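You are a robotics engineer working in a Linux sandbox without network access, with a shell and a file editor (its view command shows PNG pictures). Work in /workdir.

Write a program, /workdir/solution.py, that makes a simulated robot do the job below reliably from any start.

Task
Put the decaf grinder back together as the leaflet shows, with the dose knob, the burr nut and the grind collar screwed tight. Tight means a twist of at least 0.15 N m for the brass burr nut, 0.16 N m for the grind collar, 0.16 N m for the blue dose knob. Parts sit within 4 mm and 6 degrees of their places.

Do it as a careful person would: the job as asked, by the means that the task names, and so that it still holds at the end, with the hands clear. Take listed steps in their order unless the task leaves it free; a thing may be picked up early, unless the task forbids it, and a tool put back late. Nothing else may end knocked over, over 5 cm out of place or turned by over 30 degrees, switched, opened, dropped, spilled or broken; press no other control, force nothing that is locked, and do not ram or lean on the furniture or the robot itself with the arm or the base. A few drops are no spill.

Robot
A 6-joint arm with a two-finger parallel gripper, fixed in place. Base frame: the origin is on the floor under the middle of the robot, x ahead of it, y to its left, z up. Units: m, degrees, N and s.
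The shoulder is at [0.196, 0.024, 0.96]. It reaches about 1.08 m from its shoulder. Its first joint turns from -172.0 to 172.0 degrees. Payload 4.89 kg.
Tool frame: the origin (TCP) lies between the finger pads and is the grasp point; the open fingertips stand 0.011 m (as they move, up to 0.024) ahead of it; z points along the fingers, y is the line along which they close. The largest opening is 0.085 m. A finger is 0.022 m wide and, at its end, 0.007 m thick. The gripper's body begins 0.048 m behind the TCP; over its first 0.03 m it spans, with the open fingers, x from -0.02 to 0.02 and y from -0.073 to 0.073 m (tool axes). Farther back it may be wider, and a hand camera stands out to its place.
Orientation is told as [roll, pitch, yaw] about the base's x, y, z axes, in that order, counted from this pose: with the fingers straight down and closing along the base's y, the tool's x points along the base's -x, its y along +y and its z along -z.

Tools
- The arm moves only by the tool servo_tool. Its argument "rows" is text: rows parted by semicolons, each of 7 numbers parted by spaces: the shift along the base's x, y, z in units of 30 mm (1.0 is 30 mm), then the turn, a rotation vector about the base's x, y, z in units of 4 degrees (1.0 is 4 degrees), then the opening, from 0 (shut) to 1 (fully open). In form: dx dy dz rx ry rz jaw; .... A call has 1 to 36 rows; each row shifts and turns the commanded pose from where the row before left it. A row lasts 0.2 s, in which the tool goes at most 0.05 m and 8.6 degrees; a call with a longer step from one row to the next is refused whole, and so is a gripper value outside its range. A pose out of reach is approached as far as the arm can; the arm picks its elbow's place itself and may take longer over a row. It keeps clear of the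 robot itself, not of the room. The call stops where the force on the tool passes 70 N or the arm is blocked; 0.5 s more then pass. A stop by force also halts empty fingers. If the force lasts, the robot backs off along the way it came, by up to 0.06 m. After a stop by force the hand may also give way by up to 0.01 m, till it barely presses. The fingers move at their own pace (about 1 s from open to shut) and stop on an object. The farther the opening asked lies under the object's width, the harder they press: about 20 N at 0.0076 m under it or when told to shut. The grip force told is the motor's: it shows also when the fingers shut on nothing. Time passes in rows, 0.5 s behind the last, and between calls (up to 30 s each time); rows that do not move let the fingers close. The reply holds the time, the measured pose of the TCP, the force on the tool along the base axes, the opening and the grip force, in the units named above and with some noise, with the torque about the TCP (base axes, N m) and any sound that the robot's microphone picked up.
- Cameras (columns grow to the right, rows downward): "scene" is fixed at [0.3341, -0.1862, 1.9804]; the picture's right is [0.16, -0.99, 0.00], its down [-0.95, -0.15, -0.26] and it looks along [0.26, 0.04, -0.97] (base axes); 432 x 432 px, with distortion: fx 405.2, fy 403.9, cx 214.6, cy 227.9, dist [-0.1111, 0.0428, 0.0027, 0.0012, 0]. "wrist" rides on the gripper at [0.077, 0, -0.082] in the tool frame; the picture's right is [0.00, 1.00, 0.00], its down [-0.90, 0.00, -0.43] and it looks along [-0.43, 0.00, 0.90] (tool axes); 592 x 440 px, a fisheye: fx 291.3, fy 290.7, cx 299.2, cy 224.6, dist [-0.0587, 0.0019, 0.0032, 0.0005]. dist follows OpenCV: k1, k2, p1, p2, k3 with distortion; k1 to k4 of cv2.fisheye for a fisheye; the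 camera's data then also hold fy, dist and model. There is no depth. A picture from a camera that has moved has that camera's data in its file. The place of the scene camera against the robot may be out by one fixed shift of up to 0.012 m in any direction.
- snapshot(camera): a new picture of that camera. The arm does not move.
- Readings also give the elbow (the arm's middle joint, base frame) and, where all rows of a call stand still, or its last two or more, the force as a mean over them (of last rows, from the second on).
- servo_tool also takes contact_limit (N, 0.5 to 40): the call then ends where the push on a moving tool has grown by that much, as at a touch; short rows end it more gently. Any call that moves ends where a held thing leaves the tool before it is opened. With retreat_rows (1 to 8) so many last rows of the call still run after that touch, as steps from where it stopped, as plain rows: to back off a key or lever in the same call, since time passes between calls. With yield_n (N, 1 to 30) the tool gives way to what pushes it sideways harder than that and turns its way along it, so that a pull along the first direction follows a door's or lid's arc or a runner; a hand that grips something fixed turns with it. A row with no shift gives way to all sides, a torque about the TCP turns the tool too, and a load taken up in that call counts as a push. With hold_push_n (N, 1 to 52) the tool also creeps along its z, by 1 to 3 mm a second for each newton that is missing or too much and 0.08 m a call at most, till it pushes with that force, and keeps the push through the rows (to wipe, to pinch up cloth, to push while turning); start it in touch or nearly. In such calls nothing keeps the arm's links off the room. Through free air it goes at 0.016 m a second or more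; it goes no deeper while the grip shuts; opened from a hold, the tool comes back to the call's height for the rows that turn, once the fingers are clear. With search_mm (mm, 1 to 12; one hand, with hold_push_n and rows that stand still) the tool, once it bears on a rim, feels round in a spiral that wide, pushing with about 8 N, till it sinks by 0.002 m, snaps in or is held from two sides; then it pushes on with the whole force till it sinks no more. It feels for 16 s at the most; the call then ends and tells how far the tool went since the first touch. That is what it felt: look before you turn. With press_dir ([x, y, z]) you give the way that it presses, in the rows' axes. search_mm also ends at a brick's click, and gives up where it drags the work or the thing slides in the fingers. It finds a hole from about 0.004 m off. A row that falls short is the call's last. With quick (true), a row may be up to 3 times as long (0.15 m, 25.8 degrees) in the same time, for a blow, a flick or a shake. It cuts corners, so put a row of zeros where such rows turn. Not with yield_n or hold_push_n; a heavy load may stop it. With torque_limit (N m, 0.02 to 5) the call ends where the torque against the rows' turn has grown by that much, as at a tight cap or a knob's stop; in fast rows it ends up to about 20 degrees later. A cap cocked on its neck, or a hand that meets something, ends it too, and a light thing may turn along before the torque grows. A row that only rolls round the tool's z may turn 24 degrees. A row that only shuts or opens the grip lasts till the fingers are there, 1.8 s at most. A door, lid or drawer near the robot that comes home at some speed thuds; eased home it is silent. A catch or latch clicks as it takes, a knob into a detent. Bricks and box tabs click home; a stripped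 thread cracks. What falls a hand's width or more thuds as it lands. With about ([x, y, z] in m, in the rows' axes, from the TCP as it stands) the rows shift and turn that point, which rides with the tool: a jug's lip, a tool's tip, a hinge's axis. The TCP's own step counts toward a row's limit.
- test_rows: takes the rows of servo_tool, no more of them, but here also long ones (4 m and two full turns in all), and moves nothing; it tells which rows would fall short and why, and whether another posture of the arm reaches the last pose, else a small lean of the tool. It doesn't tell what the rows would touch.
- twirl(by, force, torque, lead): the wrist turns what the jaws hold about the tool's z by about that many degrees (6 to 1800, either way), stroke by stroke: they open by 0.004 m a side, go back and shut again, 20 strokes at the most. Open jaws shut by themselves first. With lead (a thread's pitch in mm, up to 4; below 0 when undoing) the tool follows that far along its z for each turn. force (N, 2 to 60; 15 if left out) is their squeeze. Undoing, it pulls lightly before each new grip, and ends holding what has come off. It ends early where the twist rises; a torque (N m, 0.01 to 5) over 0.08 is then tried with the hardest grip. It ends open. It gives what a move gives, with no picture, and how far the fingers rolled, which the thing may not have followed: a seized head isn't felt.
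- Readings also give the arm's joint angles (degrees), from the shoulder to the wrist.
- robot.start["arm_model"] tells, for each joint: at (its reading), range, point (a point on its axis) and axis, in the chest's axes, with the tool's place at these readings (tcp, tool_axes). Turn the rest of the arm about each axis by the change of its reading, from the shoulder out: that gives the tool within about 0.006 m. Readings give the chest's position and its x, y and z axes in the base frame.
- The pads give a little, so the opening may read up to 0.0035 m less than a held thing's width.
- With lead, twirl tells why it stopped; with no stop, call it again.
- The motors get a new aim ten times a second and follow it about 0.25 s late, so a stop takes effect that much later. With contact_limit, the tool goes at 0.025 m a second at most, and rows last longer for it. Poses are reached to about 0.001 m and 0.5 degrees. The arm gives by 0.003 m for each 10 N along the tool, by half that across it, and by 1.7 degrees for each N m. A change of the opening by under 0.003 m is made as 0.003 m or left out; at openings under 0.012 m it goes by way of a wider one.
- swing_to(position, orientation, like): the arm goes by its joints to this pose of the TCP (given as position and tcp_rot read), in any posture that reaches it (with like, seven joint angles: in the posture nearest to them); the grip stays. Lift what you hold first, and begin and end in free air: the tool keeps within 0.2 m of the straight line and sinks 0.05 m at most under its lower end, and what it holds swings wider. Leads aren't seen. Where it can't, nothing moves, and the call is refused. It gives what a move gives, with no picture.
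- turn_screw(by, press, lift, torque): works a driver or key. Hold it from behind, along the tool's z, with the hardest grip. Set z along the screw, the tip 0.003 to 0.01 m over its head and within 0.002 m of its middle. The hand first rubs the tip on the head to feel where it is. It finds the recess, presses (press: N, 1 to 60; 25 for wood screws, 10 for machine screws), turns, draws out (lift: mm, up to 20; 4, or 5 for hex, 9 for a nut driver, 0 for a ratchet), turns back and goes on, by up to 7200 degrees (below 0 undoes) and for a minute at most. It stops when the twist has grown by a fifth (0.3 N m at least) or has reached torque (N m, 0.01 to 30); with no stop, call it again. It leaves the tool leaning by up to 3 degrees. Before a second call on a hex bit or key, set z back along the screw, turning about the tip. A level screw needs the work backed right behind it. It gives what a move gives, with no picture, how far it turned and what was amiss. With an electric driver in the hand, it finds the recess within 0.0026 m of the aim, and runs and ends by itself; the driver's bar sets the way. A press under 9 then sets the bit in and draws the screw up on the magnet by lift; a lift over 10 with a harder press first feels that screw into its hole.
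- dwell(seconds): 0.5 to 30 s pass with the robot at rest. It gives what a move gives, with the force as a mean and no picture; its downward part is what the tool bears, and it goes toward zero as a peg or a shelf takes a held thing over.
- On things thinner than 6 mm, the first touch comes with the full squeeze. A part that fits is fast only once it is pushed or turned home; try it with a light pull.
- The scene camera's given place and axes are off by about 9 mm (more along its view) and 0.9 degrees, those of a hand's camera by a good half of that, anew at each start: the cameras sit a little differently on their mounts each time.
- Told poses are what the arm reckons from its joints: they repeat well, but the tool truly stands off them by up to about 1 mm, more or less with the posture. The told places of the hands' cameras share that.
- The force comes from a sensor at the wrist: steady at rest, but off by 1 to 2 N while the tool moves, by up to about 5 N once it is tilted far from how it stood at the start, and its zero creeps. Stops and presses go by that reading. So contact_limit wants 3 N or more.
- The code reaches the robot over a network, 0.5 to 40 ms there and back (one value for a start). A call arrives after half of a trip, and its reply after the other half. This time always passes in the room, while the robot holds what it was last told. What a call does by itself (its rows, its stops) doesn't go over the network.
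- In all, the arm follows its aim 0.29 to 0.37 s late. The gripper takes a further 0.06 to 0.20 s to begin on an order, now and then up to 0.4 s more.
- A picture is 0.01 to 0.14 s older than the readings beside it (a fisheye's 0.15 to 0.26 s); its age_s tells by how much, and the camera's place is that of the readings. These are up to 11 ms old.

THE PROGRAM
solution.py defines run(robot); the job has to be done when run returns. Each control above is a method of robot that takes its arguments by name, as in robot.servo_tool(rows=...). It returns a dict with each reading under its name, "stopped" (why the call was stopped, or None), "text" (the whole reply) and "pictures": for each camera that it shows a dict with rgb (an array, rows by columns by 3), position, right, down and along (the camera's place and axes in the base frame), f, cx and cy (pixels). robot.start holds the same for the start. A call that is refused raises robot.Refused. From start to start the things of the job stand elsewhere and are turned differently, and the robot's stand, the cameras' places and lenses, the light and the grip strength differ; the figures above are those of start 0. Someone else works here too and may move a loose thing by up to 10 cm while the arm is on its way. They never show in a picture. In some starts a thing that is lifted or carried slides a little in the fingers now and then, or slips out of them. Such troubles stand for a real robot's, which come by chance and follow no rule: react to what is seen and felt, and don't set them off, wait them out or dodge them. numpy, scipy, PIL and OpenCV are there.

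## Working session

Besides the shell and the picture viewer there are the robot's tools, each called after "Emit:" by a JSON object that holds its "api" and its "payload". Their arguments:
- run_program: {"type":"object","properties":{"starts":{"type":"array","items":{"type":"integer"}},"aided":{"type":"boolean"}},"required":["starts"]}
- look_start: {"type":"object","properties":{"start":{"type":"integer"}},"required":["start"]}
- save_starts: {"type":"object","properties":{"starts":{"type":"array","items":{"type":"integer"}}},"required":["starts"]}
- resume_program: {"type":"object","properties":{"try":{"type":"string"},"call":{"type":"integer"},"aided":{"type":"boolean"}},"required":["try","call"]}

Start 0 reads:
time_s: 0.0
position: [0.2659, -0.3929, 1.2149]
tcp_rot: [0.0, 0.0, 0.0]
ft_force: [0.0, 0.0, 0.0]
ft_torque: [0.0, 0.0, 0.0]
finger_gap: 0.0851
gripper_force: 0.1
joint angles: [-79.9, -8.4, 0.0, 87.1, 78.8, 90.0, -79.9]
elbow: [0.056, 0.062, 1.3801]
chest position: [0.0001, -0.0, 0.96]
chest axes: [[1.0, 0.0, 0.0], [0.0, 1.0, 0.0], [0.0, 0.0, 1.0]]
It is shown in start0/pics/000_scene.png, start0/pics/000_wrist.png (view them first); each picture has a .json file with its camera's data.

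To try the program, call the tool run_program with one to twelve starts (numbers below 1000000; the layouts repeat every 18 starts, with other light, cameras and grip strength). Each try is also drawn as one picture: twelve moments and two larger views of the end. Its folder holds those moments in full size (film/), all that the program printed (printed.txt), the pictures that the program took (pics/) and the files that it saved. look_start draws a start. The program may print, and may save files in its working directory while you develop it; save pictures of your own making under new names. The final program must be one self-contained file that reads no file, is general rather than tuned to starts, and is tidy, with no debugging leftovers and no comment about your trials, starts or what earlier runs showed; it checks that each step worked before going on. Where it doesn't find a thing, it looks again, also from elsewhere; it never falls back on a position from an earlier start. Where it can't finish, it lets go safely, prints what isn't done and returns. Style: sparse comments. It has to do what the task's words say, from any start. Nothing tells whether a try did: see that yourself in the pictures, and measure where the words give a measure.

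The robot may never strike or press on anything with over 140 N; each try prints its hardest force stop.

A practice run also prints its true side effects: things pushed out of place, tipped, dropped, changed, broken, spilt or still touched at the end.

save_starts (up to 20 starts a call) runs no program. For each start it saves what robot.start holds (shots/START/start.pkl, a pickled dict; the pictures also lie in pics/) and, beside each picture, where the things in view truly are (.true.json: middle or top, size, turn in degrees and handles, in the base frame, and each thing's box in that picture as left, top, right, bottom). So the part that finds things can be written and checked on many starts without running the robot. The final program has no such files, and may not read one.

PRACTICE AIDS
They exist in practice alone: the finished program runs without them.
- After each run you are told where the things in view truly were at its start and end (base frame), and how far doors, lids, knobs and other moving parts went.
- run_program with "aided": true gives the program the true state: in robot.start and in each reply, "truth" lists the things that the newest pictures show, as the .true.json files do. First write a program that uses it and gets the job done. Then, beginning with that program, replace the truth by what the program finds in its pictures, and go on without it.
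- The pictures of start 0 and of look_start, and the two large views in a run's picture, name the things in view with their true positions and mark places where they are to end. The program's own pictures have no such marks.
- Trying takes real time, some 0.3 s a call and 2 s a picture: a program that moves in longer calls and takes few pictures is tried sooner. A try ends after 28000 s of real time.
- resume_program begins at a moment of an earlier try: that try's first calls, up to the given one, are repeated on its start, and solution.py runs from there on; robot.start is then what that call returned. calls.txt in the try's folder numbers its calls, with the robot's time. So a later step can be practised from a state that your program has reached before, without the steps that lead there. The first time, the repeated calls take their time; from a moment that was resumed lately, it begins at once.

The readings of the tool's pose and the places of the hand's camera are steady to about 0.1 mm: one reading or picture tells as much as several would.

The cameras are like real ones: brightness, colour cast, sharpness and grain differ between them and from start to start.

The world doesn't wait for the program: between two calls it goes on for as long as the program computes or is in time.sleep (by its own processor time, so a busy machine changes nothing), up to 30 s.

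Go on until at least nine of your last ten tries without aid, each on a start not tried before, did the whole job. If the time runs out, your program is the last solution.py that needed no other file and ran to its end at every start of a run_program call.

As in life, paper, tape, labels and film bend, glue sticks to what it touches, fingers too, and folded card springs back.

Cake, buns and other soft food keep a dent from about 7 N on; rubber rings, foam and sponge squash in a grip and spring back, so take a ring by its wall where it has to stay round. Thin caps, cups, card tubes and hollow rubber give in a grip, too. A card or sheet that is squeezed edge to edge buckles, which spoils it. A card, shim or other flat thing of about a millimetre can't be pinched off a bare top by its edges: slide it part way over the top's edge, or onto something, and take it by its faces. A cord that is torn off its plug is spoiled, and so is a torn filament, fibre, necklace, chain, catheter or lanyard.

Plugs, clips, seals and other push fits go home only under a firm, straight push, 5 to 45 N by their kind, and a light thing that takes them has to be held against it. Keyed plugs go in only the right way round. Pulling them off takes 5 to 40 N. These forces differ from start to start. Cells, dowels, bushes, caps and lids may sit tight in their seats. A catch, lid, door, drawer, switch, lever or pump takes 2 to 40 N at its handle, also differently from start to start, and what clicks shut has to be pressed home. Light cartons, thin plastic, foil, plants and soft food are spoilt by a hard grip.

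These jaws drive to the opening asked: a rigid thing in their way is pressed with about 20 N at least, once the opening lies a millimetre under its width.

```bash
cd /workdir && ls -laR . | head -50 && cat start0/pics/*.json; nproc; python3 -V
```

```text
.:
total 16
drwxr-xr-x  4 agent agent 4096 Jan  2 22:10 .
drwxr-xr-x 22 root  root  4096 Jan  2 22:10 ..
drwxr-xr-x  2 agent agent 4096 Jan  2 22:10 pics
drwxr-xr-x  3 agent agent 4096 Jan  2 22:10 start0

./pics:
total 8
drwxr-xr-x 2 agent agent 4096 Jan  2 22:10 .
drwxr-xr-x 4 agent agent 4096 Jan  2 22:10 ..

./start0:
total 12
drwxr-xr-x 3 agent agent 4096 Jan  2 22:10 .
drwxr-xr-x 4 agent agent 4096 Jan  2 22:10 ..
drwxr-xr-x 2 agent agent 4096 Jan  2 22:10 pics

./start0/pics:
total 704
drwxr-xr-x 2 agent agent   4096 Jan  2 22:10 .
drwxr-xr-x 3 agent agent   4096 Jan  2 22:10 ..
-rw-r--r-- 1 agent agent    277 Jan  1  1970 000_scene.json
-rw-r--r-- 1 agent agent 259482 Jan  1  1970 000_scene.png
-rw-r--r-- 1 agent agent    272 Jan  1  1970 000_wrist.json
-rw-r--r-- 1 agent agent 439310 Jan  1  1970 000_wrist.png
{"position": [0.3341, -0.1862, 1.9804], "right": [0.1566, -0.9877, 0.0], "down": [-0.9536, -0.1512, -0.2605], "along": [0.2573, 0.0408, -0.9655], "f": 405.2, "cx": 214.6, "cy": 227.9, "fy": 403.9, "dist": [-0.1111, 0.0428, 0.0027, 0.0012, 0], "model": "radial", "age_s": 0.106}{"position": [0.1896, -0.3919, 1.2956], "right": [0.0002, 1.0, 0.0007], "down": [0.9026, -0.0005, 0.4304], "along": [0.4304, 0.0005, -0.9026], "f": 291.3, "cx": 299.2, "cy": 224.6, "fy": 290.7, "dist": [-0.0587, 0.0019, 0.0032, 0.0005], "model": "fisheye", "age_s": 0.191}2
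Python 3.13.15
```

View /workdir/start0/pics/000_scene.png

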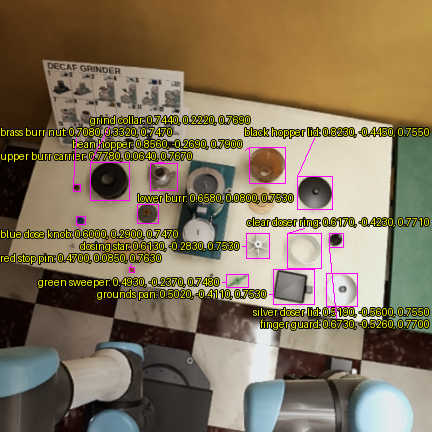

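View /workdir/start0/pics/000_wrist.png

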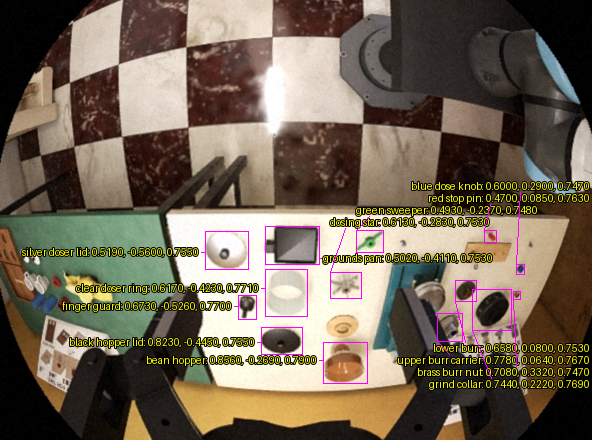

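Emit:
{"api": "save_starts", "payload": {"starts": [0,1,2,3,4,5,6,7,8,9,10,11,12,13,14,15,16,17]}}

```text
shots/0: start.pkl, pics/000_scene.true.json, pics/000_wrist.true.json
shots/1: start.pkl, pics/000_scene.true.json, pics/000_wrist.true.json
shots/2: start.pkl, pics/000_scene.true.json, pics/000_wrist.true.json
shots/3: start.pkl, pics/000_scene.true.json, pics/000_wrist.true.json
shots/4: start.pkl, pics/000_scene.true.json, pics/000_wrist.true.json
shots/5: start.pkl, pics/000_scene.true.json, pics/000_wrist.true.json
shots/6: start.pkl, pics/000_scene.true.json, pics/000_wrist.true.json
shots/7: start.pkl, pics/000_scene.true.json, pics/000_wrist.true.json
shots/8: start.pkl, pics/000_scene.true.json, pics/000_wrist.true.json
shots/9: start.pkl, pics/000_scene.true.json, pics/000_wrist.true.json
shots/10: start.pkl, pics/000_scene.true.json, pics/000_wrist.true.json
shots/11: start.pkl, pics/000_scene.true.json, pics/000_wrist.true.json
shots/12: start.pkl, pics/000_scene.true.json, pics/000_wrist.true.json
shots/13: start.pkl, pics/000_scene.true.json, pics/000_wrist.true.json
shots/14: start.pkl, pics/000_scene.true.json, pics/000_wrist.true.json
shots/15: start.pkl, pics/000_scene.true.json, pics/000_wrist.true.json
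shots/16: start.pkl, pics/000_scene.true.json, pics/000_wrist.true.json
shots/17: start.pkl, pics/000_scene.true.json, pics/000_wrist.true.json
```

Emit:
{"api": "look_start", "payload": {"start": 1}}

```text
time_s: 0.0
position: [0.5818, -0.1394, 1.136]
tcp_rot: [0.0, 0.0, 0.0]
ft_force: [0.0, 0.0, 0.0]
ft_torque: [0.0, 0.0, 0.0]
finger_gap: 0.0852
gripper_force: 0.1
joint angles: [-29.3, 4.2, 0.0, 86.7, 90.9, 90.0, -29.4]
elbow: [0.091, -0.009, 1.3841]
chest position: [0.0001, 0.0002, 0.9599]
chest axes: [[1.0, 0.0004, 0.0], [-0.0004, 1.0, 0.0], [0.0, 0.0, 1.0]]
pictures: runs/002_start1/pics/000_scene.png, runs/002_start1/pics/000_wrist.png
```

```bash
cd /workdir && ls -R shots/0 runs; cat shots/0/pics/000_scene.true.json; echo; python3 -c "
import pickle
d=pickle.load(open('shots/0/start.pkl','rb'))
for k,v in d.items():
    if k=='pictures':
        for c,p in v.items():
            print(c,{a:(b if a!='rgb' else b.shape) for a,b in p.items()})
    else: print(k,v)
"; pip list 2>/dev/null
```

```text
runs:
002_start1

runs/002_start1:
pics

runs/002_start1/pics:
000_scene.json
000_scene.png
000_wrist.json
000_wrist.png

shots/0:
pics
start.pkl

shots/0/pics:
000_scene.json
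000_scene.png
000_scene.true.json
000_wrist.json
000_wrist.png
000_wrist.true.json
{"time_s": 0.0, "things": [{"name": "grounds pan", "centre": [0.502, -0.411, 0.753], "size": [0.09, 0.114, 0.026], "yaw": -2.0, "tilt": 0, "foot_top_z": [0.74, 0.766], "box": [273, 269, 314, 304]}, {"name": "dosing star", "centre": [0.613, -0.283, 0.753], "size": [0.076, 0.068, 0.026], "yaw": -106.0, "tilt": 0, "foot_top_z": [0.74, 0.766], "box": [246, 233, 269, 258]}, {"name": "green sweeper", "centre": [0.493, -0.237, 0.748], "size": [0.072, 0.022, 0.016], "yaw": 130.0, "tilt": 0, "foot_top_z": [0.74, 0.756], "box": [226, 274, 248, 287]}, {"name": "clear doser ring", "centre": [0.617, -0.423, 0.771], "size": [0.094, 0.094, 0.062], "yaw": -84.0, "tilt": 0, "foot_top_z": [0.74, 0.802], "box": [287, 233, 321, 268]}, {"name": "silver doser lid", "centre": [0.519, -0.56, 0.755], "size": [0.098, 0.098, 0.03], "yaw": -52.0, "tilt": 0, "foot_top_z": [0.74, 0.769], "box": [326, 273, 357, 306]}, {"name": "lower burr", "centre": [0.658, 0.08, 0.753], "size": [0.064, 0.064, 0.026], "yaw": -67.0, "tilt": 0, "foot_top_z": [0.74, 0.766], "box": [137, 204, 158, 223]}, {"name": "upper burr carrier", "centre": [0.778, 0.064, 0.767], "size": [0.092, 0.084, 0.054], "yaw": 78.0, "tilt": 0, "foot_top_z": [0.74, 0.794], "box": [150, 163, 177, 190]}, {"name": "red stop pin", "centre": [0.47, 0.085, 0.763], "size": [0.014, 0.014, 0.046], "yaw": -45.0, "tilt": 0, "foot_top_z": [0.74, 0.786], "box": [129, 267, 134, 272]}, {"name": "bean hopper", "centre": [0.856, -0.269, 0.79], "size": [0.11, 0.11, 0.1], "yaw": 113.0, "tilt": 0, "foot_top_z": [0.74, 0.84], "box": [249, 147, 285, 183]}, {"name": "finger guard", "centre": [0.673, -0.526, 0.77], "size": [0.04, 0.04, 0.061], "yaw": 46.0, "tilt": 0, "foot_top_z": [0.74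, 0.801], "box": [329, 233, 343, 247]}, {"name": "black hopper lid", "centre": [0.823, -0.445, 0.755], "size": [0.114, 0.114, 0.03], "yaw": -113.0, "tilt": 0, "foot_top_z": [0.74, 0.769], "box": [297, 176, 332, 209]}, {"name": "blue dose knob", "centre": [0.6, 0.29, 0.747], "size": [0.025, 0.025, 0.013], "yaw": -34.0, "tilt": 0, "foot_top_z": [0.74, 0.753], "box": [76, 216, 85, 224]}, {"name": "brass burr nut", "centre": [0.708, 0.332, 0.747], "size": [0.021, 0.021, 0.013], "yaw": -49.0, "tilt": 0, "foot_top_z": [0.74, 0.753], "box": [73, 184, 80, 191]}, {"name": "grind collar", "centre": [0.744, 0.222, 0.769], "size": [0.118, 0.118, 0.058], "yaw": -24.0, "tilt": 0, "foot_top_z": [0.74, 0.798], "box": [90, 162, 129, 200]}]}
stopped None
text time_s: 0.0
position: [0.2659, -0.3929, 1.2149]
tcp_rot: [0.0, 0.0, 0.0]
ft_force: [0.0, 0.0, 0.0]
ft_torque: [0.0, 0.0, 0.0]
finger_gap: 0.0851
gripper_force: 0.1
joint angles: [-79.9, -8.4, 0.0, 87.1, 78.8, 90.0, -79.9]
elbow: [0.056, 0.062, 1.3801]
chest position: [0.0001, -0.0, 0.96]
chest axes: [[1.0, 0.0, 0.0], [0.0, 1.0, 0.0], [0.0, 0.0, 1.0]]
time_s 0.0
position [0.2659, -0.3929, 1.2149]
tcp_rot [0.0, 0.0, 0.0]
ft_force [0.0, 0.0, 0.0]
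ft_torque [0.0, 0.0, 0.0]
finger_gap 0.0851
gripper_force 0.1
joint angles [-79.9, -8.4, 0.0, 87.1, 78.8, 90.0, -79.9]
elbow [0.056, 0.062, 1.3801]
chest position [0.0001, -0.0, 0.96]
chest axes [[1.0, 0.0, 0.0], [0.0, 1.0, 0.0], [0.0, 0.0, 1.0]]
scene {'position': array([ 0.3341, -0.1862,  1.9804]), 'right': array([ 0.1566, -0.9877,  0.    ]), 'down': array([-0.9536, -0.1512, -0.2605]), 'along': array([ 0.2573,  0.0408, -0.9655]), 'f': 405.2, 'cx': 214.6, 'cy': 227.9, 'fy': 403.9, 'dist': array([-0.1111,  0.0428,  0.0027,  0.0012,  0.    ]), 'model': 'radial', 'age_s': 0.106, 'rgb': (432, 432, 3)}
wrist {'position': array([ 0.1896, -0.3919,  1.2956]), 'right': array([2.e-04, 1.e+00, 7.e-04]), 'down': array([ 9.026e-01, -5.000e-04,  4.304e-01]), 'along': array([ 4.304e-01,  5.000e-04, -9.026e-01]), 'f': 291.3, 'cx': 299.2, 'cy': 224.6, 'fy': 290.7, 'dist': array([-0.0587,  0.0019,  0.0032,  0.0005]), 'model': 'fisheye', 'age_s': 0.191, 'rgb': (440, 592, 3)}
arm_model {'at': [-79.92, -8.38, 0.0, 87.14, 78.8, 90.01, -79.9], 'range': [[-170.0, 170.0], [-95.0, 112.0], [0.0, 0.0], [2.0, 164.0], [-66.0, 273.0], [-170.0, 170.0], [-175.0, 175.0]], 'point': [[0.06, 0.0, 0.0], [0.1959, 0.0242, 0.0], [0.1959, 0.0242, 0.0], [0.0561, 0.0622, 0.4205], [0.1234, -0.3164, 0.4969], [0.2484, -0.2941, 0.4969], [0.2659, -0.3927, 0.3969]], 'axis': [[0.0, 0.0, 1.0], [0.9846, 0.175, 0.0], [0.0, 0.0, 0.0], [0.9846, 0.175, 0.0], [-0.9846, -0.175, 0.0], [-0.175, 0.9846, -0.0007], [-0.0001, -0.0007, -1.0]], 'slides': [False, False, False, False, False, False, False], 'tcp': [0.2659, -0.3928, 0.2549], 'tool_axes': [[-1.0, 0.0003, 0.0001], [0.0003, 1.0, -0.0007], [-0.0001, -0.0007, -1.0]]}
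```

View /workdir/runs/002_start1/pics/000_scene.png

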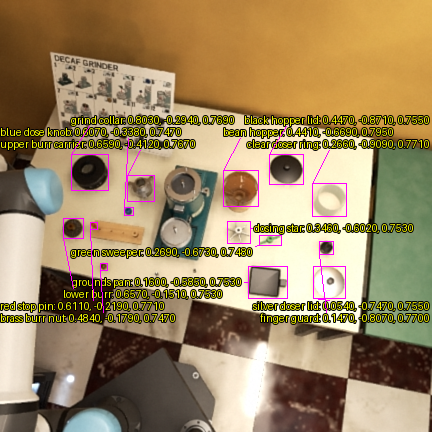

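View /workdir/runs/002_start1/pics/000_wrist.png

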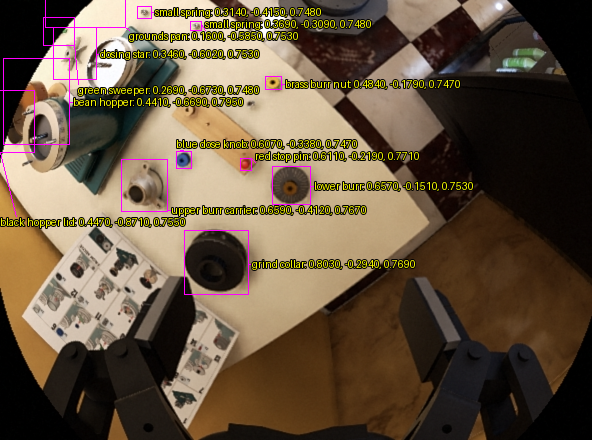

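```bash
cd /workdir && mkdir -p tmp && cat > tmp/mont.py <<'E'
import sys, cv2, numpy as np
def mont(files, cols, out, scale=1.0, labels=None):
    ims=[cv2.imread(f) if isinstance(f,str) else f for f in files]
    ims=[cv2.resize(i,None,fx=scale,fy=scale,interpolation=cv2.INTER_CUBIC if scale>1 else cv2.INTER_AREA) for i in ims]
    h=max(i.shape[0] for i in ims); w=max(i.shape[1] for i in ims)
    rows=(len(ims)+cols-1)//cols
    M=np.zeros((rows*h,cols*w,3),np.uint8)
    for k,i in enumerate(ims):
        r,c=divmod(k,cols); M[r*h:r*h+i.shape[0],c*w:c*w+i.shape[1]]=i
        if labels: cv2.putText(M,str(labels[k]),(c*w+4,r*h+16),0,0.55,(0,255,255),2)
    cv2.imwrite(out,M)
if __name__=='__main__':
    mont(sys.argv[4:],int(sys.argv[2]),sys.argv[1],float(sys.argv[3]),[f.split('/')[-1][:12] for f in sys.argv[4:]])
E
python3 - <<'E'
import sys; sys.path.insert(0,'tmp')
from mont import mont
mont([f'shots/{i}/pics/000_scene.png' for i in range(9)],3,'tmp/a.png',1.3,list(range(9)))
mont([f'shots/{i}/pics/000_scene.png' for i in range(9,18)],3,'tmp/b.png',1.3,list(range(9,18)))
E
pip list 2>/dev/null; python3 -c "import cv2,scipy,numpy;print(cv2.__version__,scipy.__version__,numpy.__version__)"; free -g; which gcc g++
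```

```text
4.12.0 1.16.1 2.3.5
               total        used        free      shared  buff/cache   available
Mem:               3           0           3           0           0           3
Swap:              0           0           0which: no gcc in (/usr/local/sbin:/usr/local/bin:/usr/sbin:/usr/bin:/sbin:/bin)
which: no g++ in (/usr/local/sbin:/usr/local/bin:/usr/sbin:/usr/bin:/sbin:/bin)
```

View /workdir/tmp/a.png

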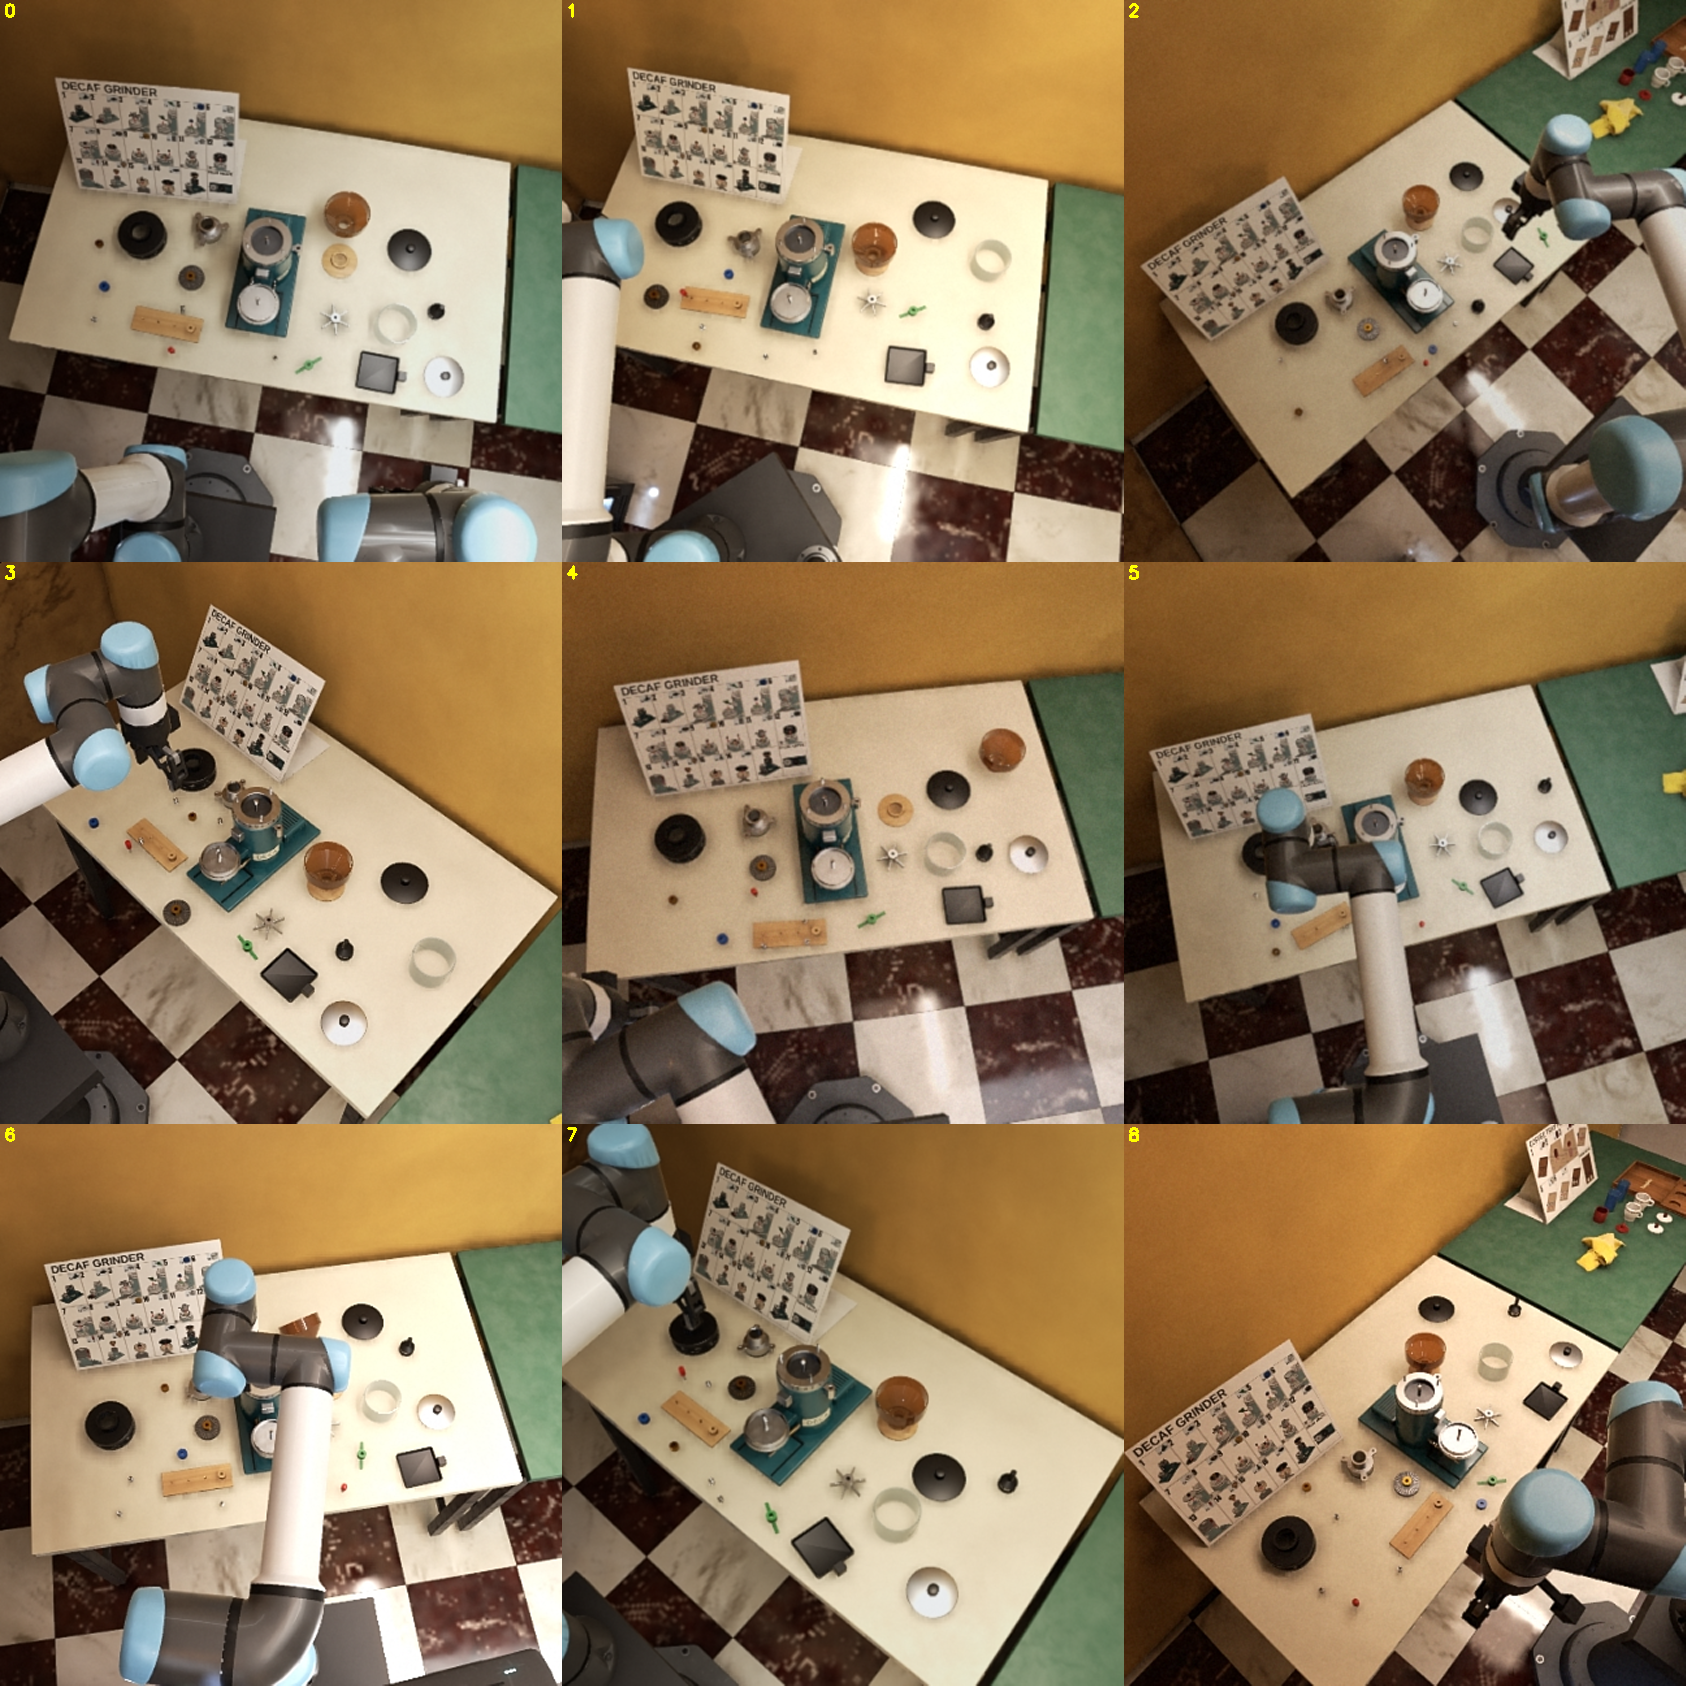

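View /workdir/tmp/b.png

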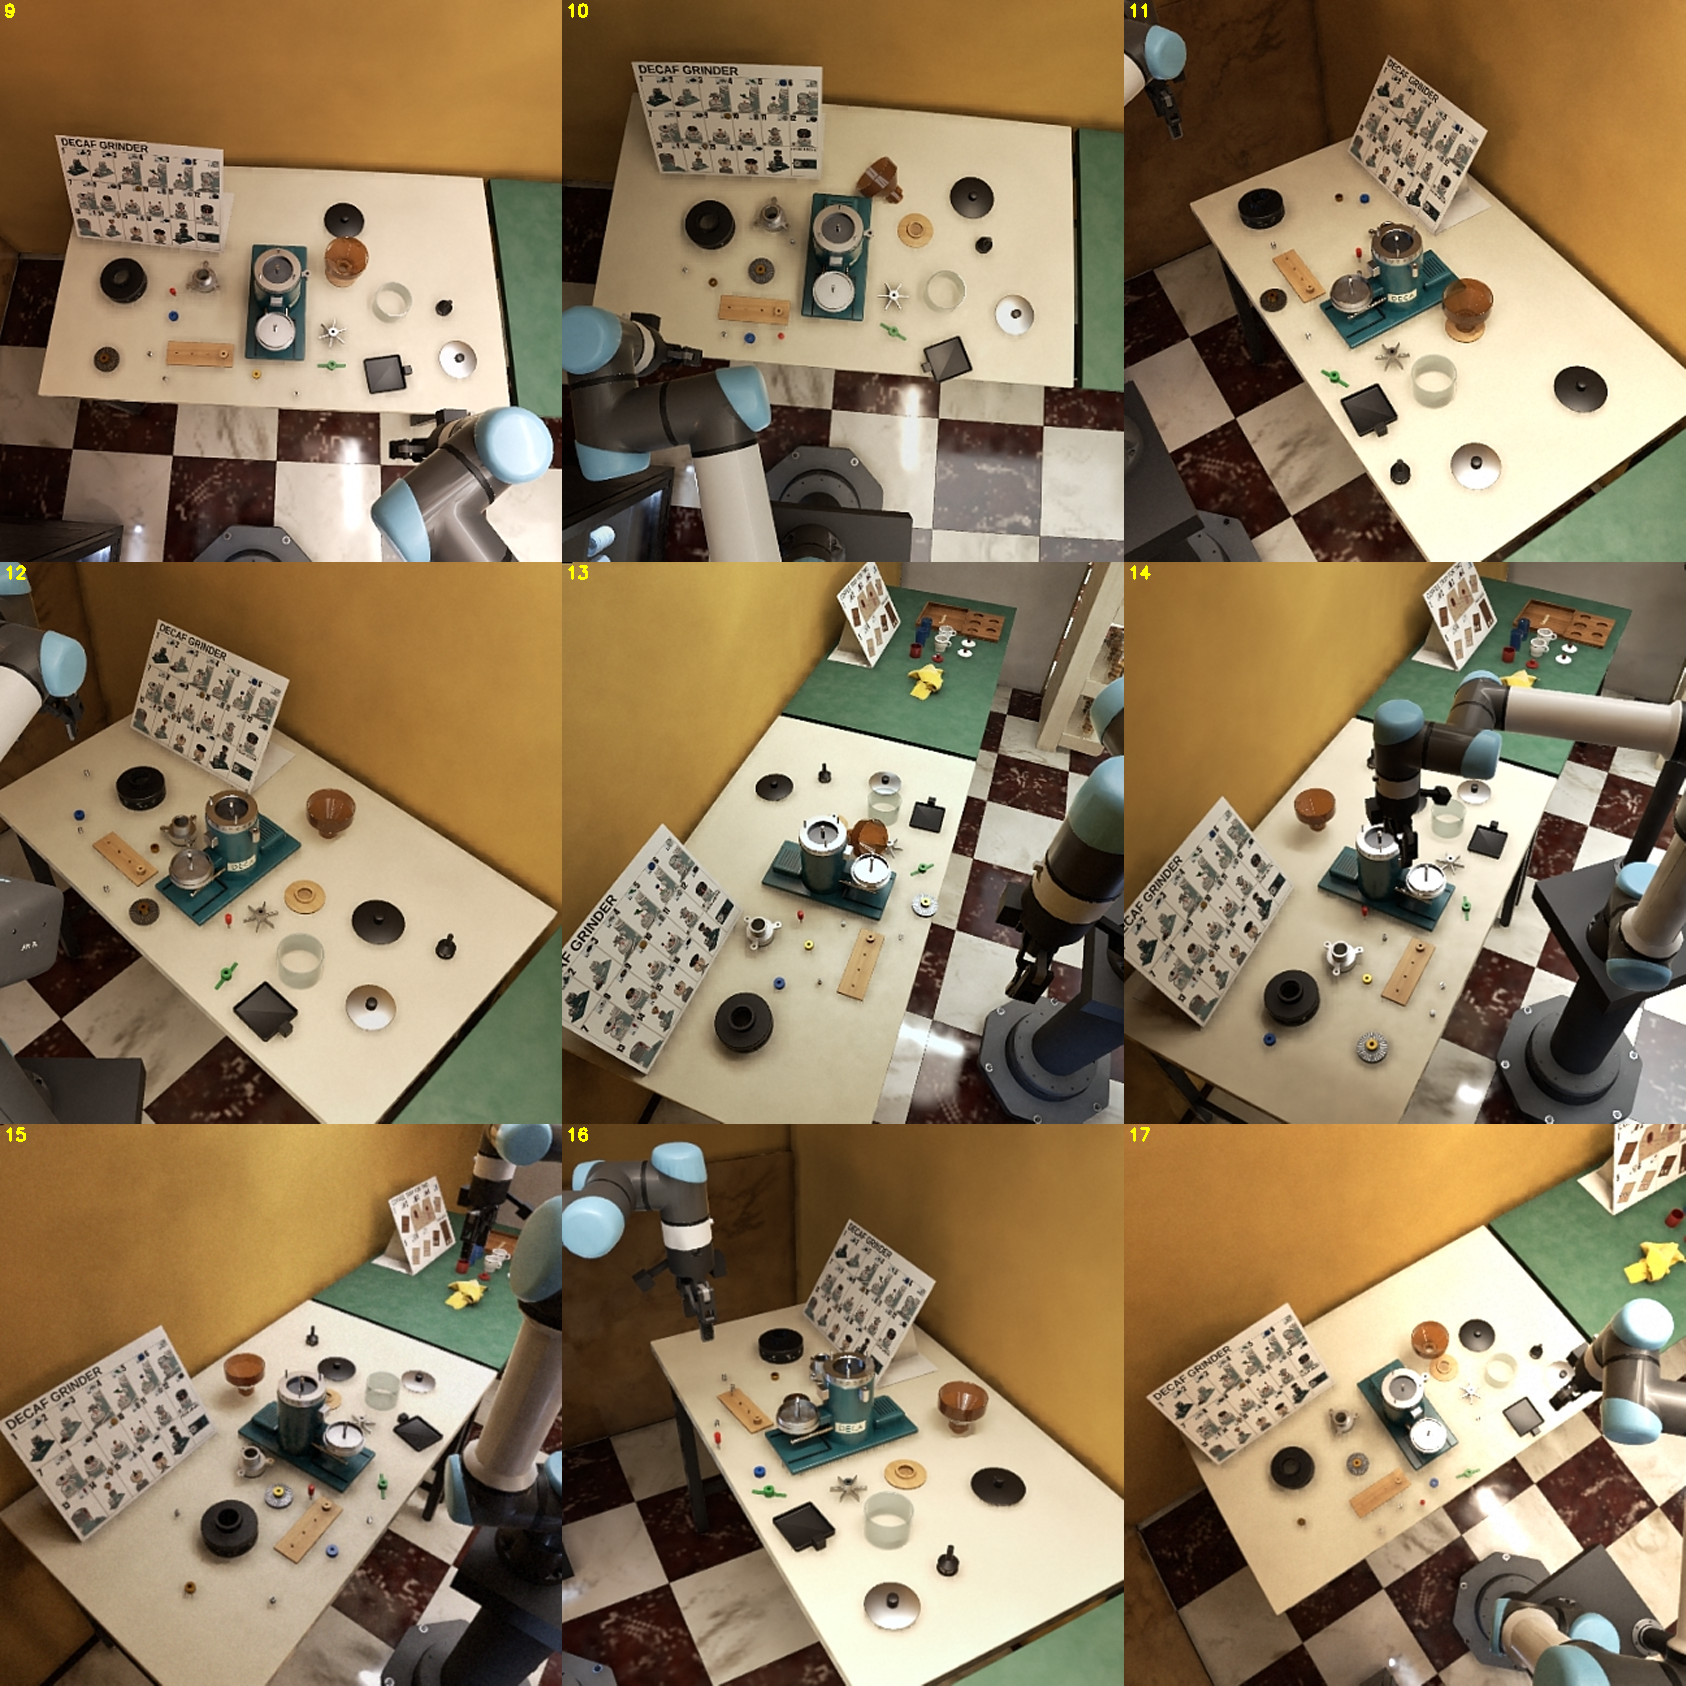

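```bash
cd /workdir && python3 - <<'E'
import json,pickle
for i in range(18):
    d=pickle.load(open(f'shots/{i}/start.pkl','rb'))
    print('START',i,d['position'],d['tcp_rot'],d['joint angles'],'chest',d['chest position'],d['chest axes'][0])
    T={}
    for c in('scene','wrist'):
        for t in json.load(open(f'shots/{i}/pics/000_{c}.true.json'))['things']:
            T[(t['name'],tuple(t['centre']) if 'centre' in t else None)]=t
    if i in (0,1,6,10,13):
      for k in sorted(T):
        t=dict(T[k]); t.pop('box'); print('   ',*t.values())
    else:
      for k in sorted(T):
        t=dict(T[k]); t.pop('box')
        if t.get('tilt',0)>1 or t['foot_top_z'][0]>0.742 or 'spring' in t['name']: print('   ',*t.values())
E
```

```text
START 0 [0.2659, -0.3929, 1.2149] [0.0, 0.0, 0.0] [-79.9, -8.4, 0.0, 87.1, 78.8, 90.0, -79.9] chest [0.0001, -0.0, 0.96] [1.0, 0.0, 0.0]
    bean hopper [0.856, -0.269, 0.79] [0.11, 0.11, 0.1] 113.0 0 [0.74, 0.84]
    black hopper lid [0.823, -0.445, 0.755] [0.114, 0.114, 0.03] -113.0 0 [0.74, 0.769]
    blue dose knob [0.6, 0.29, 0.747] [0.025, 0.025, 0.013] -34.0 0 [0.74, 0.753]
    brass burr nut [0.708, 0.332, 0.747] [0.021, 0.021, 0.013] -49.0 0 [0.74, 0.753]
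    clear doser ring [0.617, -0.423, 0.771] [0.094, 0.094, 0.062] -84.0 0 [0.74, 0.802]
    dosing star [0.613, -0.283, 0.753] [0.076, 0.068, 0.026] -106.0 0 [0.74, 0.766]
    finger guard [0.673, -0.526, 0.77] [0.04, 0.04, 0.061] 46.0 0 [0.74, 0.801]
    green sweeper [0.493, -0.237, 0.748] [0.072, 0.022, 0.016] 130.0 0 [0.74, 0.756]
    grind collar [0.744, 0.222, 0.769] [0.118, 0.118, 0.058] -24.0 0 [0.74, 0.798]
    grounds pan [0.502, -0.411, 0.753] [0.09, 0.114, 0.026] -2.0 0 [0.74, 0.766]
    lower burr [0.658, 0.08, 0.753] [0.064, 0.064, 0.026] -67.0 0 [0.74, 0.766]
    red stop pin [0.47, 0.085, 0.763] [0.014, 0.014, 0.046] -45.0 0 [0.74, 0.786]
    silver doser lid [0.519, -0.56, 0.755] [0.098, 0.098, 0.03] -52.0 0 [0.74, 0.769]
    upper burr carrier [0.778, 0.064, 0.767] [0.092, 0.084, 0.054] 78.0 0 [0.74, 0.794]
START 1 [0.5818, -0.1394, 1.136] [0.0, 0.0, 0.0] [-29.3, 4.2, 0.0, 86.7, 90.9, 90.0, -29.4] chest [0.0001, 0.0002, 0.9599] [1.0, 0.0004, 0.0]
    bean hopper [0.441, -0.669, 0.795] [0.11, 0.11, 0.1] -134.0 0 [0.745, 0.845]
    black hopper lid [0.447, -0.871, 0.755] [0.114, 0.114, 0.03] -115.0 0 [0.74, 0.769]
    blue dose knob [0.607, -0.338, 0.747] [0.025, 0.025, 0.013] 167.0 0 [0.74, 0.753]
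    brass burr nut [0.484, -0.179, 0.747] [0.021, 0.021, 0.013] -86.0 0 [0.74, 0.753]Traceback (most recent call last):
  File "<stdin>", line 11, in <module>
KeyError: 'box'
```

```bash
cd /workdir && python3 - <<'E'
import json,pickle
for i in range(18):
    d=pickle.load(open(f'shots/{i}/start.pkl','rb'))
    print('START',i,d['position'],d['tcp_rot'],d['joint angles'],'chest',d['chest position'],d['chest axes'][0])
    T={}
    for c in('scene','wrist'):
        for t in json.load(open(f'shots/{i}/pics/000_{c}.true.json'))['things']:
            T[(t['name'],tuple(t['centre']) if 'centre' in t else None)]=t
    if i in (1,6):
      for k in sorted(T):
        t=dict(T[k]); t.pop('box',0); print('   ',*t.values())
    else:
      for k in sorted(T):
        t=dict(T[k]); t.pop('box',0)
        if t.get('tilt',0)>1 or t['foot_top_z'][0]>0.742 or 'spring' in t['name']: print('   ',*t.values())
E
```

```text
START 0 [0.2659, -0.3929, 1.2149] [0.0, 0.0, 0.0] [-79.9, -8.4, 0.0, 87.1, 78.8, 90.0, -79.9] chest [0.0001, -0.0, 0.96] [1.0, 0.0, 0.0]
START 1 [0.5818, -0.1394, 1.136] [0.0, 0.0, 0.0] [-29.3, 4.2, 0.0, 86.7, 90.9, 90.0, -29.4] chest [0.0001, 0.0002, 0.9599] [1.0, 0.0004, 0.0]
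    bean hopper [0.441, -0.669, 0.795] [0.11, 0.11, 0.1] -134.0 0 [0.745, 0.845]
    black hopper lid [0.447, -0.871, 0.755] [0.114, 0.114, 0.03] -115.0 0 [0.74, 0.769]
    blue dose knob [0.607, -0.338, 0.747] [0.025, 0.025, 0.013] 167.0 0 [0.74, 0.753]
    brass burr nut [0.484, -0.179, 0.747] [0.021, 0.021, 0.013] -86.0 0 [0.74, 0.753]
    clear doser ring [0.266, -0.909, 0.771] [0.094, 0.094, 0.062] -54.0 0 [0.74, 0.802]
    dosing star [0.346, -0.602, 0.753] [0.076, 0.068, 0.026] -141.0 0 [0.74, 0.766]
    finger guard [0.147, -0.807, 0.77] [0.04, 0.04, 0.061] -55.0 0 [0.74, 0.801]
    green sweeper [0.269, -0.673, 0.748] [0.072, 0.022, 0.016] 78.0 0 [0.74, 0.756]
    grind collar [0.803, -0.294, 0.769] [0.118, 0.118, 0.058] -59.0 0 [0.74, 0.798]
    grounds pan [0.16, -0.585, 0.753] [0.09, 0.114, 0.026] -40.0 0 [0.74, 0.766]
    lower burr [0.657, -0.151, 0.753] [0.064, 0.064, 0.026] -40.0 0 [0.74, 0.766]
    red stop pin [0.611, -0.219, 0.771] [0.014, 0.014, 0.046] -13.0 0 [0.748, 0.794]
    silver doser lid [0.054, -0.747, 0.755] [0.098, 0.098, 0.03] -75.0 0 [0.74, 0.769]
    small spring [0.314, -0.415, 0.748] [0.012, 0.012, 0.016] -99.0 0 [0.74, 0.756]
    small spring [0.369, -0.309, 0.748] [0.012, 0.012, 0.016] 132.0 0 [0.74, 0.756]
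    upper burr carrier [0.659, -0.412, 0.767] [0.092, 0.084, 0.054] -47.0 0 [0.74, 0.794]
START 2 [0.6098, -0.1953, 1.1184] [0.0, 0.0, 0.0] [-32.8, 10.4, 0.0, 82.2, 92.6, 90.0, -32.8] chest [-0.0001, -0.0001, 0.96] [1.0, 0.0, 0.0]
    bean hopper [0.927, -0.186, 0.795] [0.11, 0.11, 0.1] -75.0 0 [0.745, 0.845]
    small spring [0.6, -0.031, 0.748] [0.012, 0.012, 0.016] 141.0 0 [0.74, 0.756]
    small spring [0.645, 0.187, 0.756] [0.012, 0.012, 0.016] -15.0 0 [0.748, 0.764]
    small spring [0.838, 0.407, 0.748] [0.012, 0.012, 0.016] -66.0 0 [0.74, 0.756]
START 3 [0.5597, -0.0302, 1.2092] [0.0, 0.0, 0.0] [-19.0, -0.5, 0.0, 80.8, 80.3, 90.0, -19.0] chest [0.0001, 0.0001, 0.9599] [1.0, 0.0, 0.0]
    bean hopper [0.814, -0.231, 0.795] [0.11, 0.11, 0.1] -86.0 0 [0.745, 0.845]
START 4 [0.3893, 0.2739, 1.167] [0.0, 0.0, -0.1] [21.5, -11.4, 0.0, 96.7, 85.3, 90.0, 21.6] chest [-0.0, -0.0, 0.9598] [1.0, 0.0, 0.0]
START 5 [0.5804, 0.0734, 1.1706] [0.0, 0.0, 0.0] [-6.8, 2.3, 0.0, 83.6, 85.9, 90.0, -6.8] chest [0.0002, 0.0001, 0.96] [1.0, 0.0, 0.0]
    bean hopper [0.853, -0.27, 0.795] [0.11, 0.11, 0.1] -108.0 0 [0.745, 0.845]
START 6 [0.5666, 0.0046, 1.1679] [0.0, 0.0, 0.1] [-14.8, -0.3, 0.0, 86.7, 86.3, 90.0, -14.9] chest [0.0002, -0.0, 0.9601] [1.0, 0.0, 0.0]
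    bean hopper [0.836, -0.18, 0.778] [0.11, 0.11, 0.1] 103.0 61 [0.7, 0.857]
    black hopper lid [0.88, -0.347, 0.755] [0.114, 0.114, 0.03] -3.0 0 [0.74, 0.769]
    blue dose knob [0.576, 0.168, 0.747] [0.025, 0.025, 0.013] 159.0 0 [0.74, 0.753]
    brass burr nut [0.763, 0.196, 0.747] [0.021, 0.021, 0.013] 75.0 0 [0.74, 0.753]
    clear doser ring [0.63, -0.339, 0.771] [0.094, 0.094, 0.062] -82.0 0 [0.74, 0.802]
    dosing star [0.599, -0.191, 0.753] [0.076, 0.068, 0.026] -93.0 0 [0.74, 0.766]
    finger guard [0.78, -0.445, 0.77] [0.04, 0.04, 0.061] 178.0 0 [0.74, 0.801]
    green sweeper [0.507, -0.266, 0.748] [0.072, 0.022, 0.016] -14.0 0 [0.74, 0.756]
    grounds pan [0.453, -0.408, 0.753] [0.09, 0.114, 0.026] 4.0 0 [0.74, 0.766]
    lower burr [0.636, 0.099, 0.753] [0.064, 0.064, 0.026] -9.0 0 [0.74, 0.766]
    red stop pin [0.424, -0.203, 0.763] [0.014, 0.014, 0.046] 105.0 0 [0.74, 0.786]
    silver doser lid [0.592, -0.478, 0.755] [0.098, 0.098, 0.03] -48.0 0 [0.74, 0.769]
    small spring [0.436, 0.088, 0.748] [0.012, 0.012, 0.016] -105.0 0 [0.74, 0.756]
    small spring [0.447, 0.332, 0.748] [0.012, 0.012, 0.016] -36.0 0 [0.74, 0.756]
    small spring [0.53, 0.299, 0.748] [0.012, 0.012, 0.016] 54.0 0 [0.74, 0.756]
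    upper burr carrier [0.756, 0.103, 0.767] [0.092, 0.084, 0.054] -83.0 0 [0.74, 0.794]
START 7 [0.5392, 0.1507, 1.1668] [0.0, 0.2, 0.0] [2.0, -0.9, 0.0, 87.4, 86.3, 90.0, 1.9] chest [-0.0001, -0.0, 0.9602] [1.0, 0.0, 0.0]
    bean hopper [0.835, -0.117, 0.795] [0.11, 0.11, 0.1] -72.0 0 [0.745, 0.845]
    small spring [0.451, 0.05, 0.748] [0.012, 0.012, 0.016] -29.0 0 [0.74, 0.756]
START 8 [0.4369, 0.3161, 1.142] [0.0, 0.0, 0.0] [24.2, -2.5, 0.0, 92.6, 90.1, 90.0, 24.2] chest [-0.0002, 0.0001, 0.96] [1.0, 0.0, 0.0]
    bean hopper [0.933, -0.17, 0.795] [0.11, 0.11, 0.1] -115.0 0 [0.745, 0.845]
START 9 [0.4703, -0.3049, 1.1723] [0.0, 0.0, 0.0] [-51.8, 0.3, 0.0, 85.4, 85.7, 90.0, -51.8] chest [0.0001, 0.0001, 0.9601] [1.0, 0.0, 0.0]
    bean hopper [0.95, -0.221, 0.795] [0.11, 0.11, 0.1] -86.0 0 [0.745, 0.845]
    small spring [0.637, 0.222, 0.748] [0.012, 0.012, 0.016] -117.0 0 [0.74, 0.756]
START 10 [0.4576, 0.2607, 1.1489] [0.1, -0.1, -0.1] [16.9, -4.9, 0.0, 93.8, 89.0, 89.9, 16.9] chest [0.0001, 0.0001, 0.96] [1.0, 0.0, 0.0]
    bean hopper [0.937, -0.105, 0.778] [0.11, 0.11, 0.1] 37.0 61 [0.698, 0.859]
START 11 [0.4414, 0.3619, 1.1928] [0.0, 0.0, 0.0] [28.7, 2.6, 0.0, 80.0, 82.7, 90.0, 28.7] chest [-0.0, -0.0, 0.9601] [1.0, 0.0, 0.0]
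    bean hopper [0.847, -0.108, 0.795] [0.11, 0.11, 0.1] -81.0 0 [0.745, 0.845]
START 12 [0.5566, -0.066, 1.2137] [0.0, -0.1, 0.1] [-23.1, -0.4, 0.0, 80.0, 79.7, 90.0, -23.1] chest [0.0, 0.0001, 0.9599] [1.0, 0.0004, 0.0]
START 13 [0.4218, 0.3256, 1.215] [0.0, 0.0, 0.0] [26.0, -2.3, 0.0, 81.7, 79.4, 90.0, 26.0] chest [-0.0, -0.0001, 0.9598] [1.0, 0.0, 0.0]
    bean hopper [0.769, -0.131, 0.779] [0.11, 0.11, 0.1] -103.0 59 [0.697, 0.86]
START 14 [0.5357, -0.1662, 1.1236] [0.0, -0.1, 0.1] [-34.7, -0.9, 0.0, 93.7, 93.0, 89.9, -34.8] chest [-0.0001, 0.0002, 0.9601] [1.0, 0.0004, 0.0]
    small spring [0.471, -0.052, 0.748] [0.012, 0.012, 0.016] -55.0 0 [0.74, 0.756]
    small spring [0.516, 0.003, 0.748] [0.012, 0.012, 0.016] -128.0 0 [0.74, 0.756]
START 15 [0.4264, -0.3563, 1.1812] [0.0, 0.1, 0.0] [-59.4, 0.4, 0.0, 84.0, 84.3, 90.0, -59.4] chest [0.0001, -0.0001, 0.9598] [1.0, 0.0, 0.0]
    small spring [0.365, 0.098, 0.748] [0.012, 0.012, 0.016] 17.0 0 [0.74, 0.756]
    small spring [0.414, 0.364, 0.748] [0.012, 0.012, 0.016] -43.0 0 [0.74, 0.756]
    small spring [0.703, 0.339, 0.748] [0.012, 0.012, 0.016] -73.0 0 [0.74, 0.756]
START 16 [0.5552, -0.0801, 1.1319] [0.1, 0.0, 0.0] [-24.7, -1.1, 0.0, 92.7, 91.6, 89.9, -24.7] chest [-0.0002, 0.0, 0.96] [1.0, 0.0, 0.0]
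    small spring [0.619, 0.113, 0.748] [0.012, 0.012, 0.016] 115.0 0 [0.74, 0.756]
    small spring [0.698, 0.28, 0.748] [0.012, 0.012, 0.016] -134.0 0 [0.74, 0.756]
START 17 [0.4952, -0.2269, 1.1733] [-0.1, 0.0, 0.0] [-43.3, -2.5, 0.0, 88.0, 85.5, 90.1, -43.3] chest [-0.0001, -0.0002, 0.9602] [1.0, 0.0, 0.0]
    small spring [0.516, 0.244, 0.748] [0.012, 0.012, 0.016] 156.0 0 [0.74, 0.756]
    small spring [0.541, 0.164, 0.748] [0.012, 0.012, 0.016] 8.0 0 [0.74, 0.756]
```

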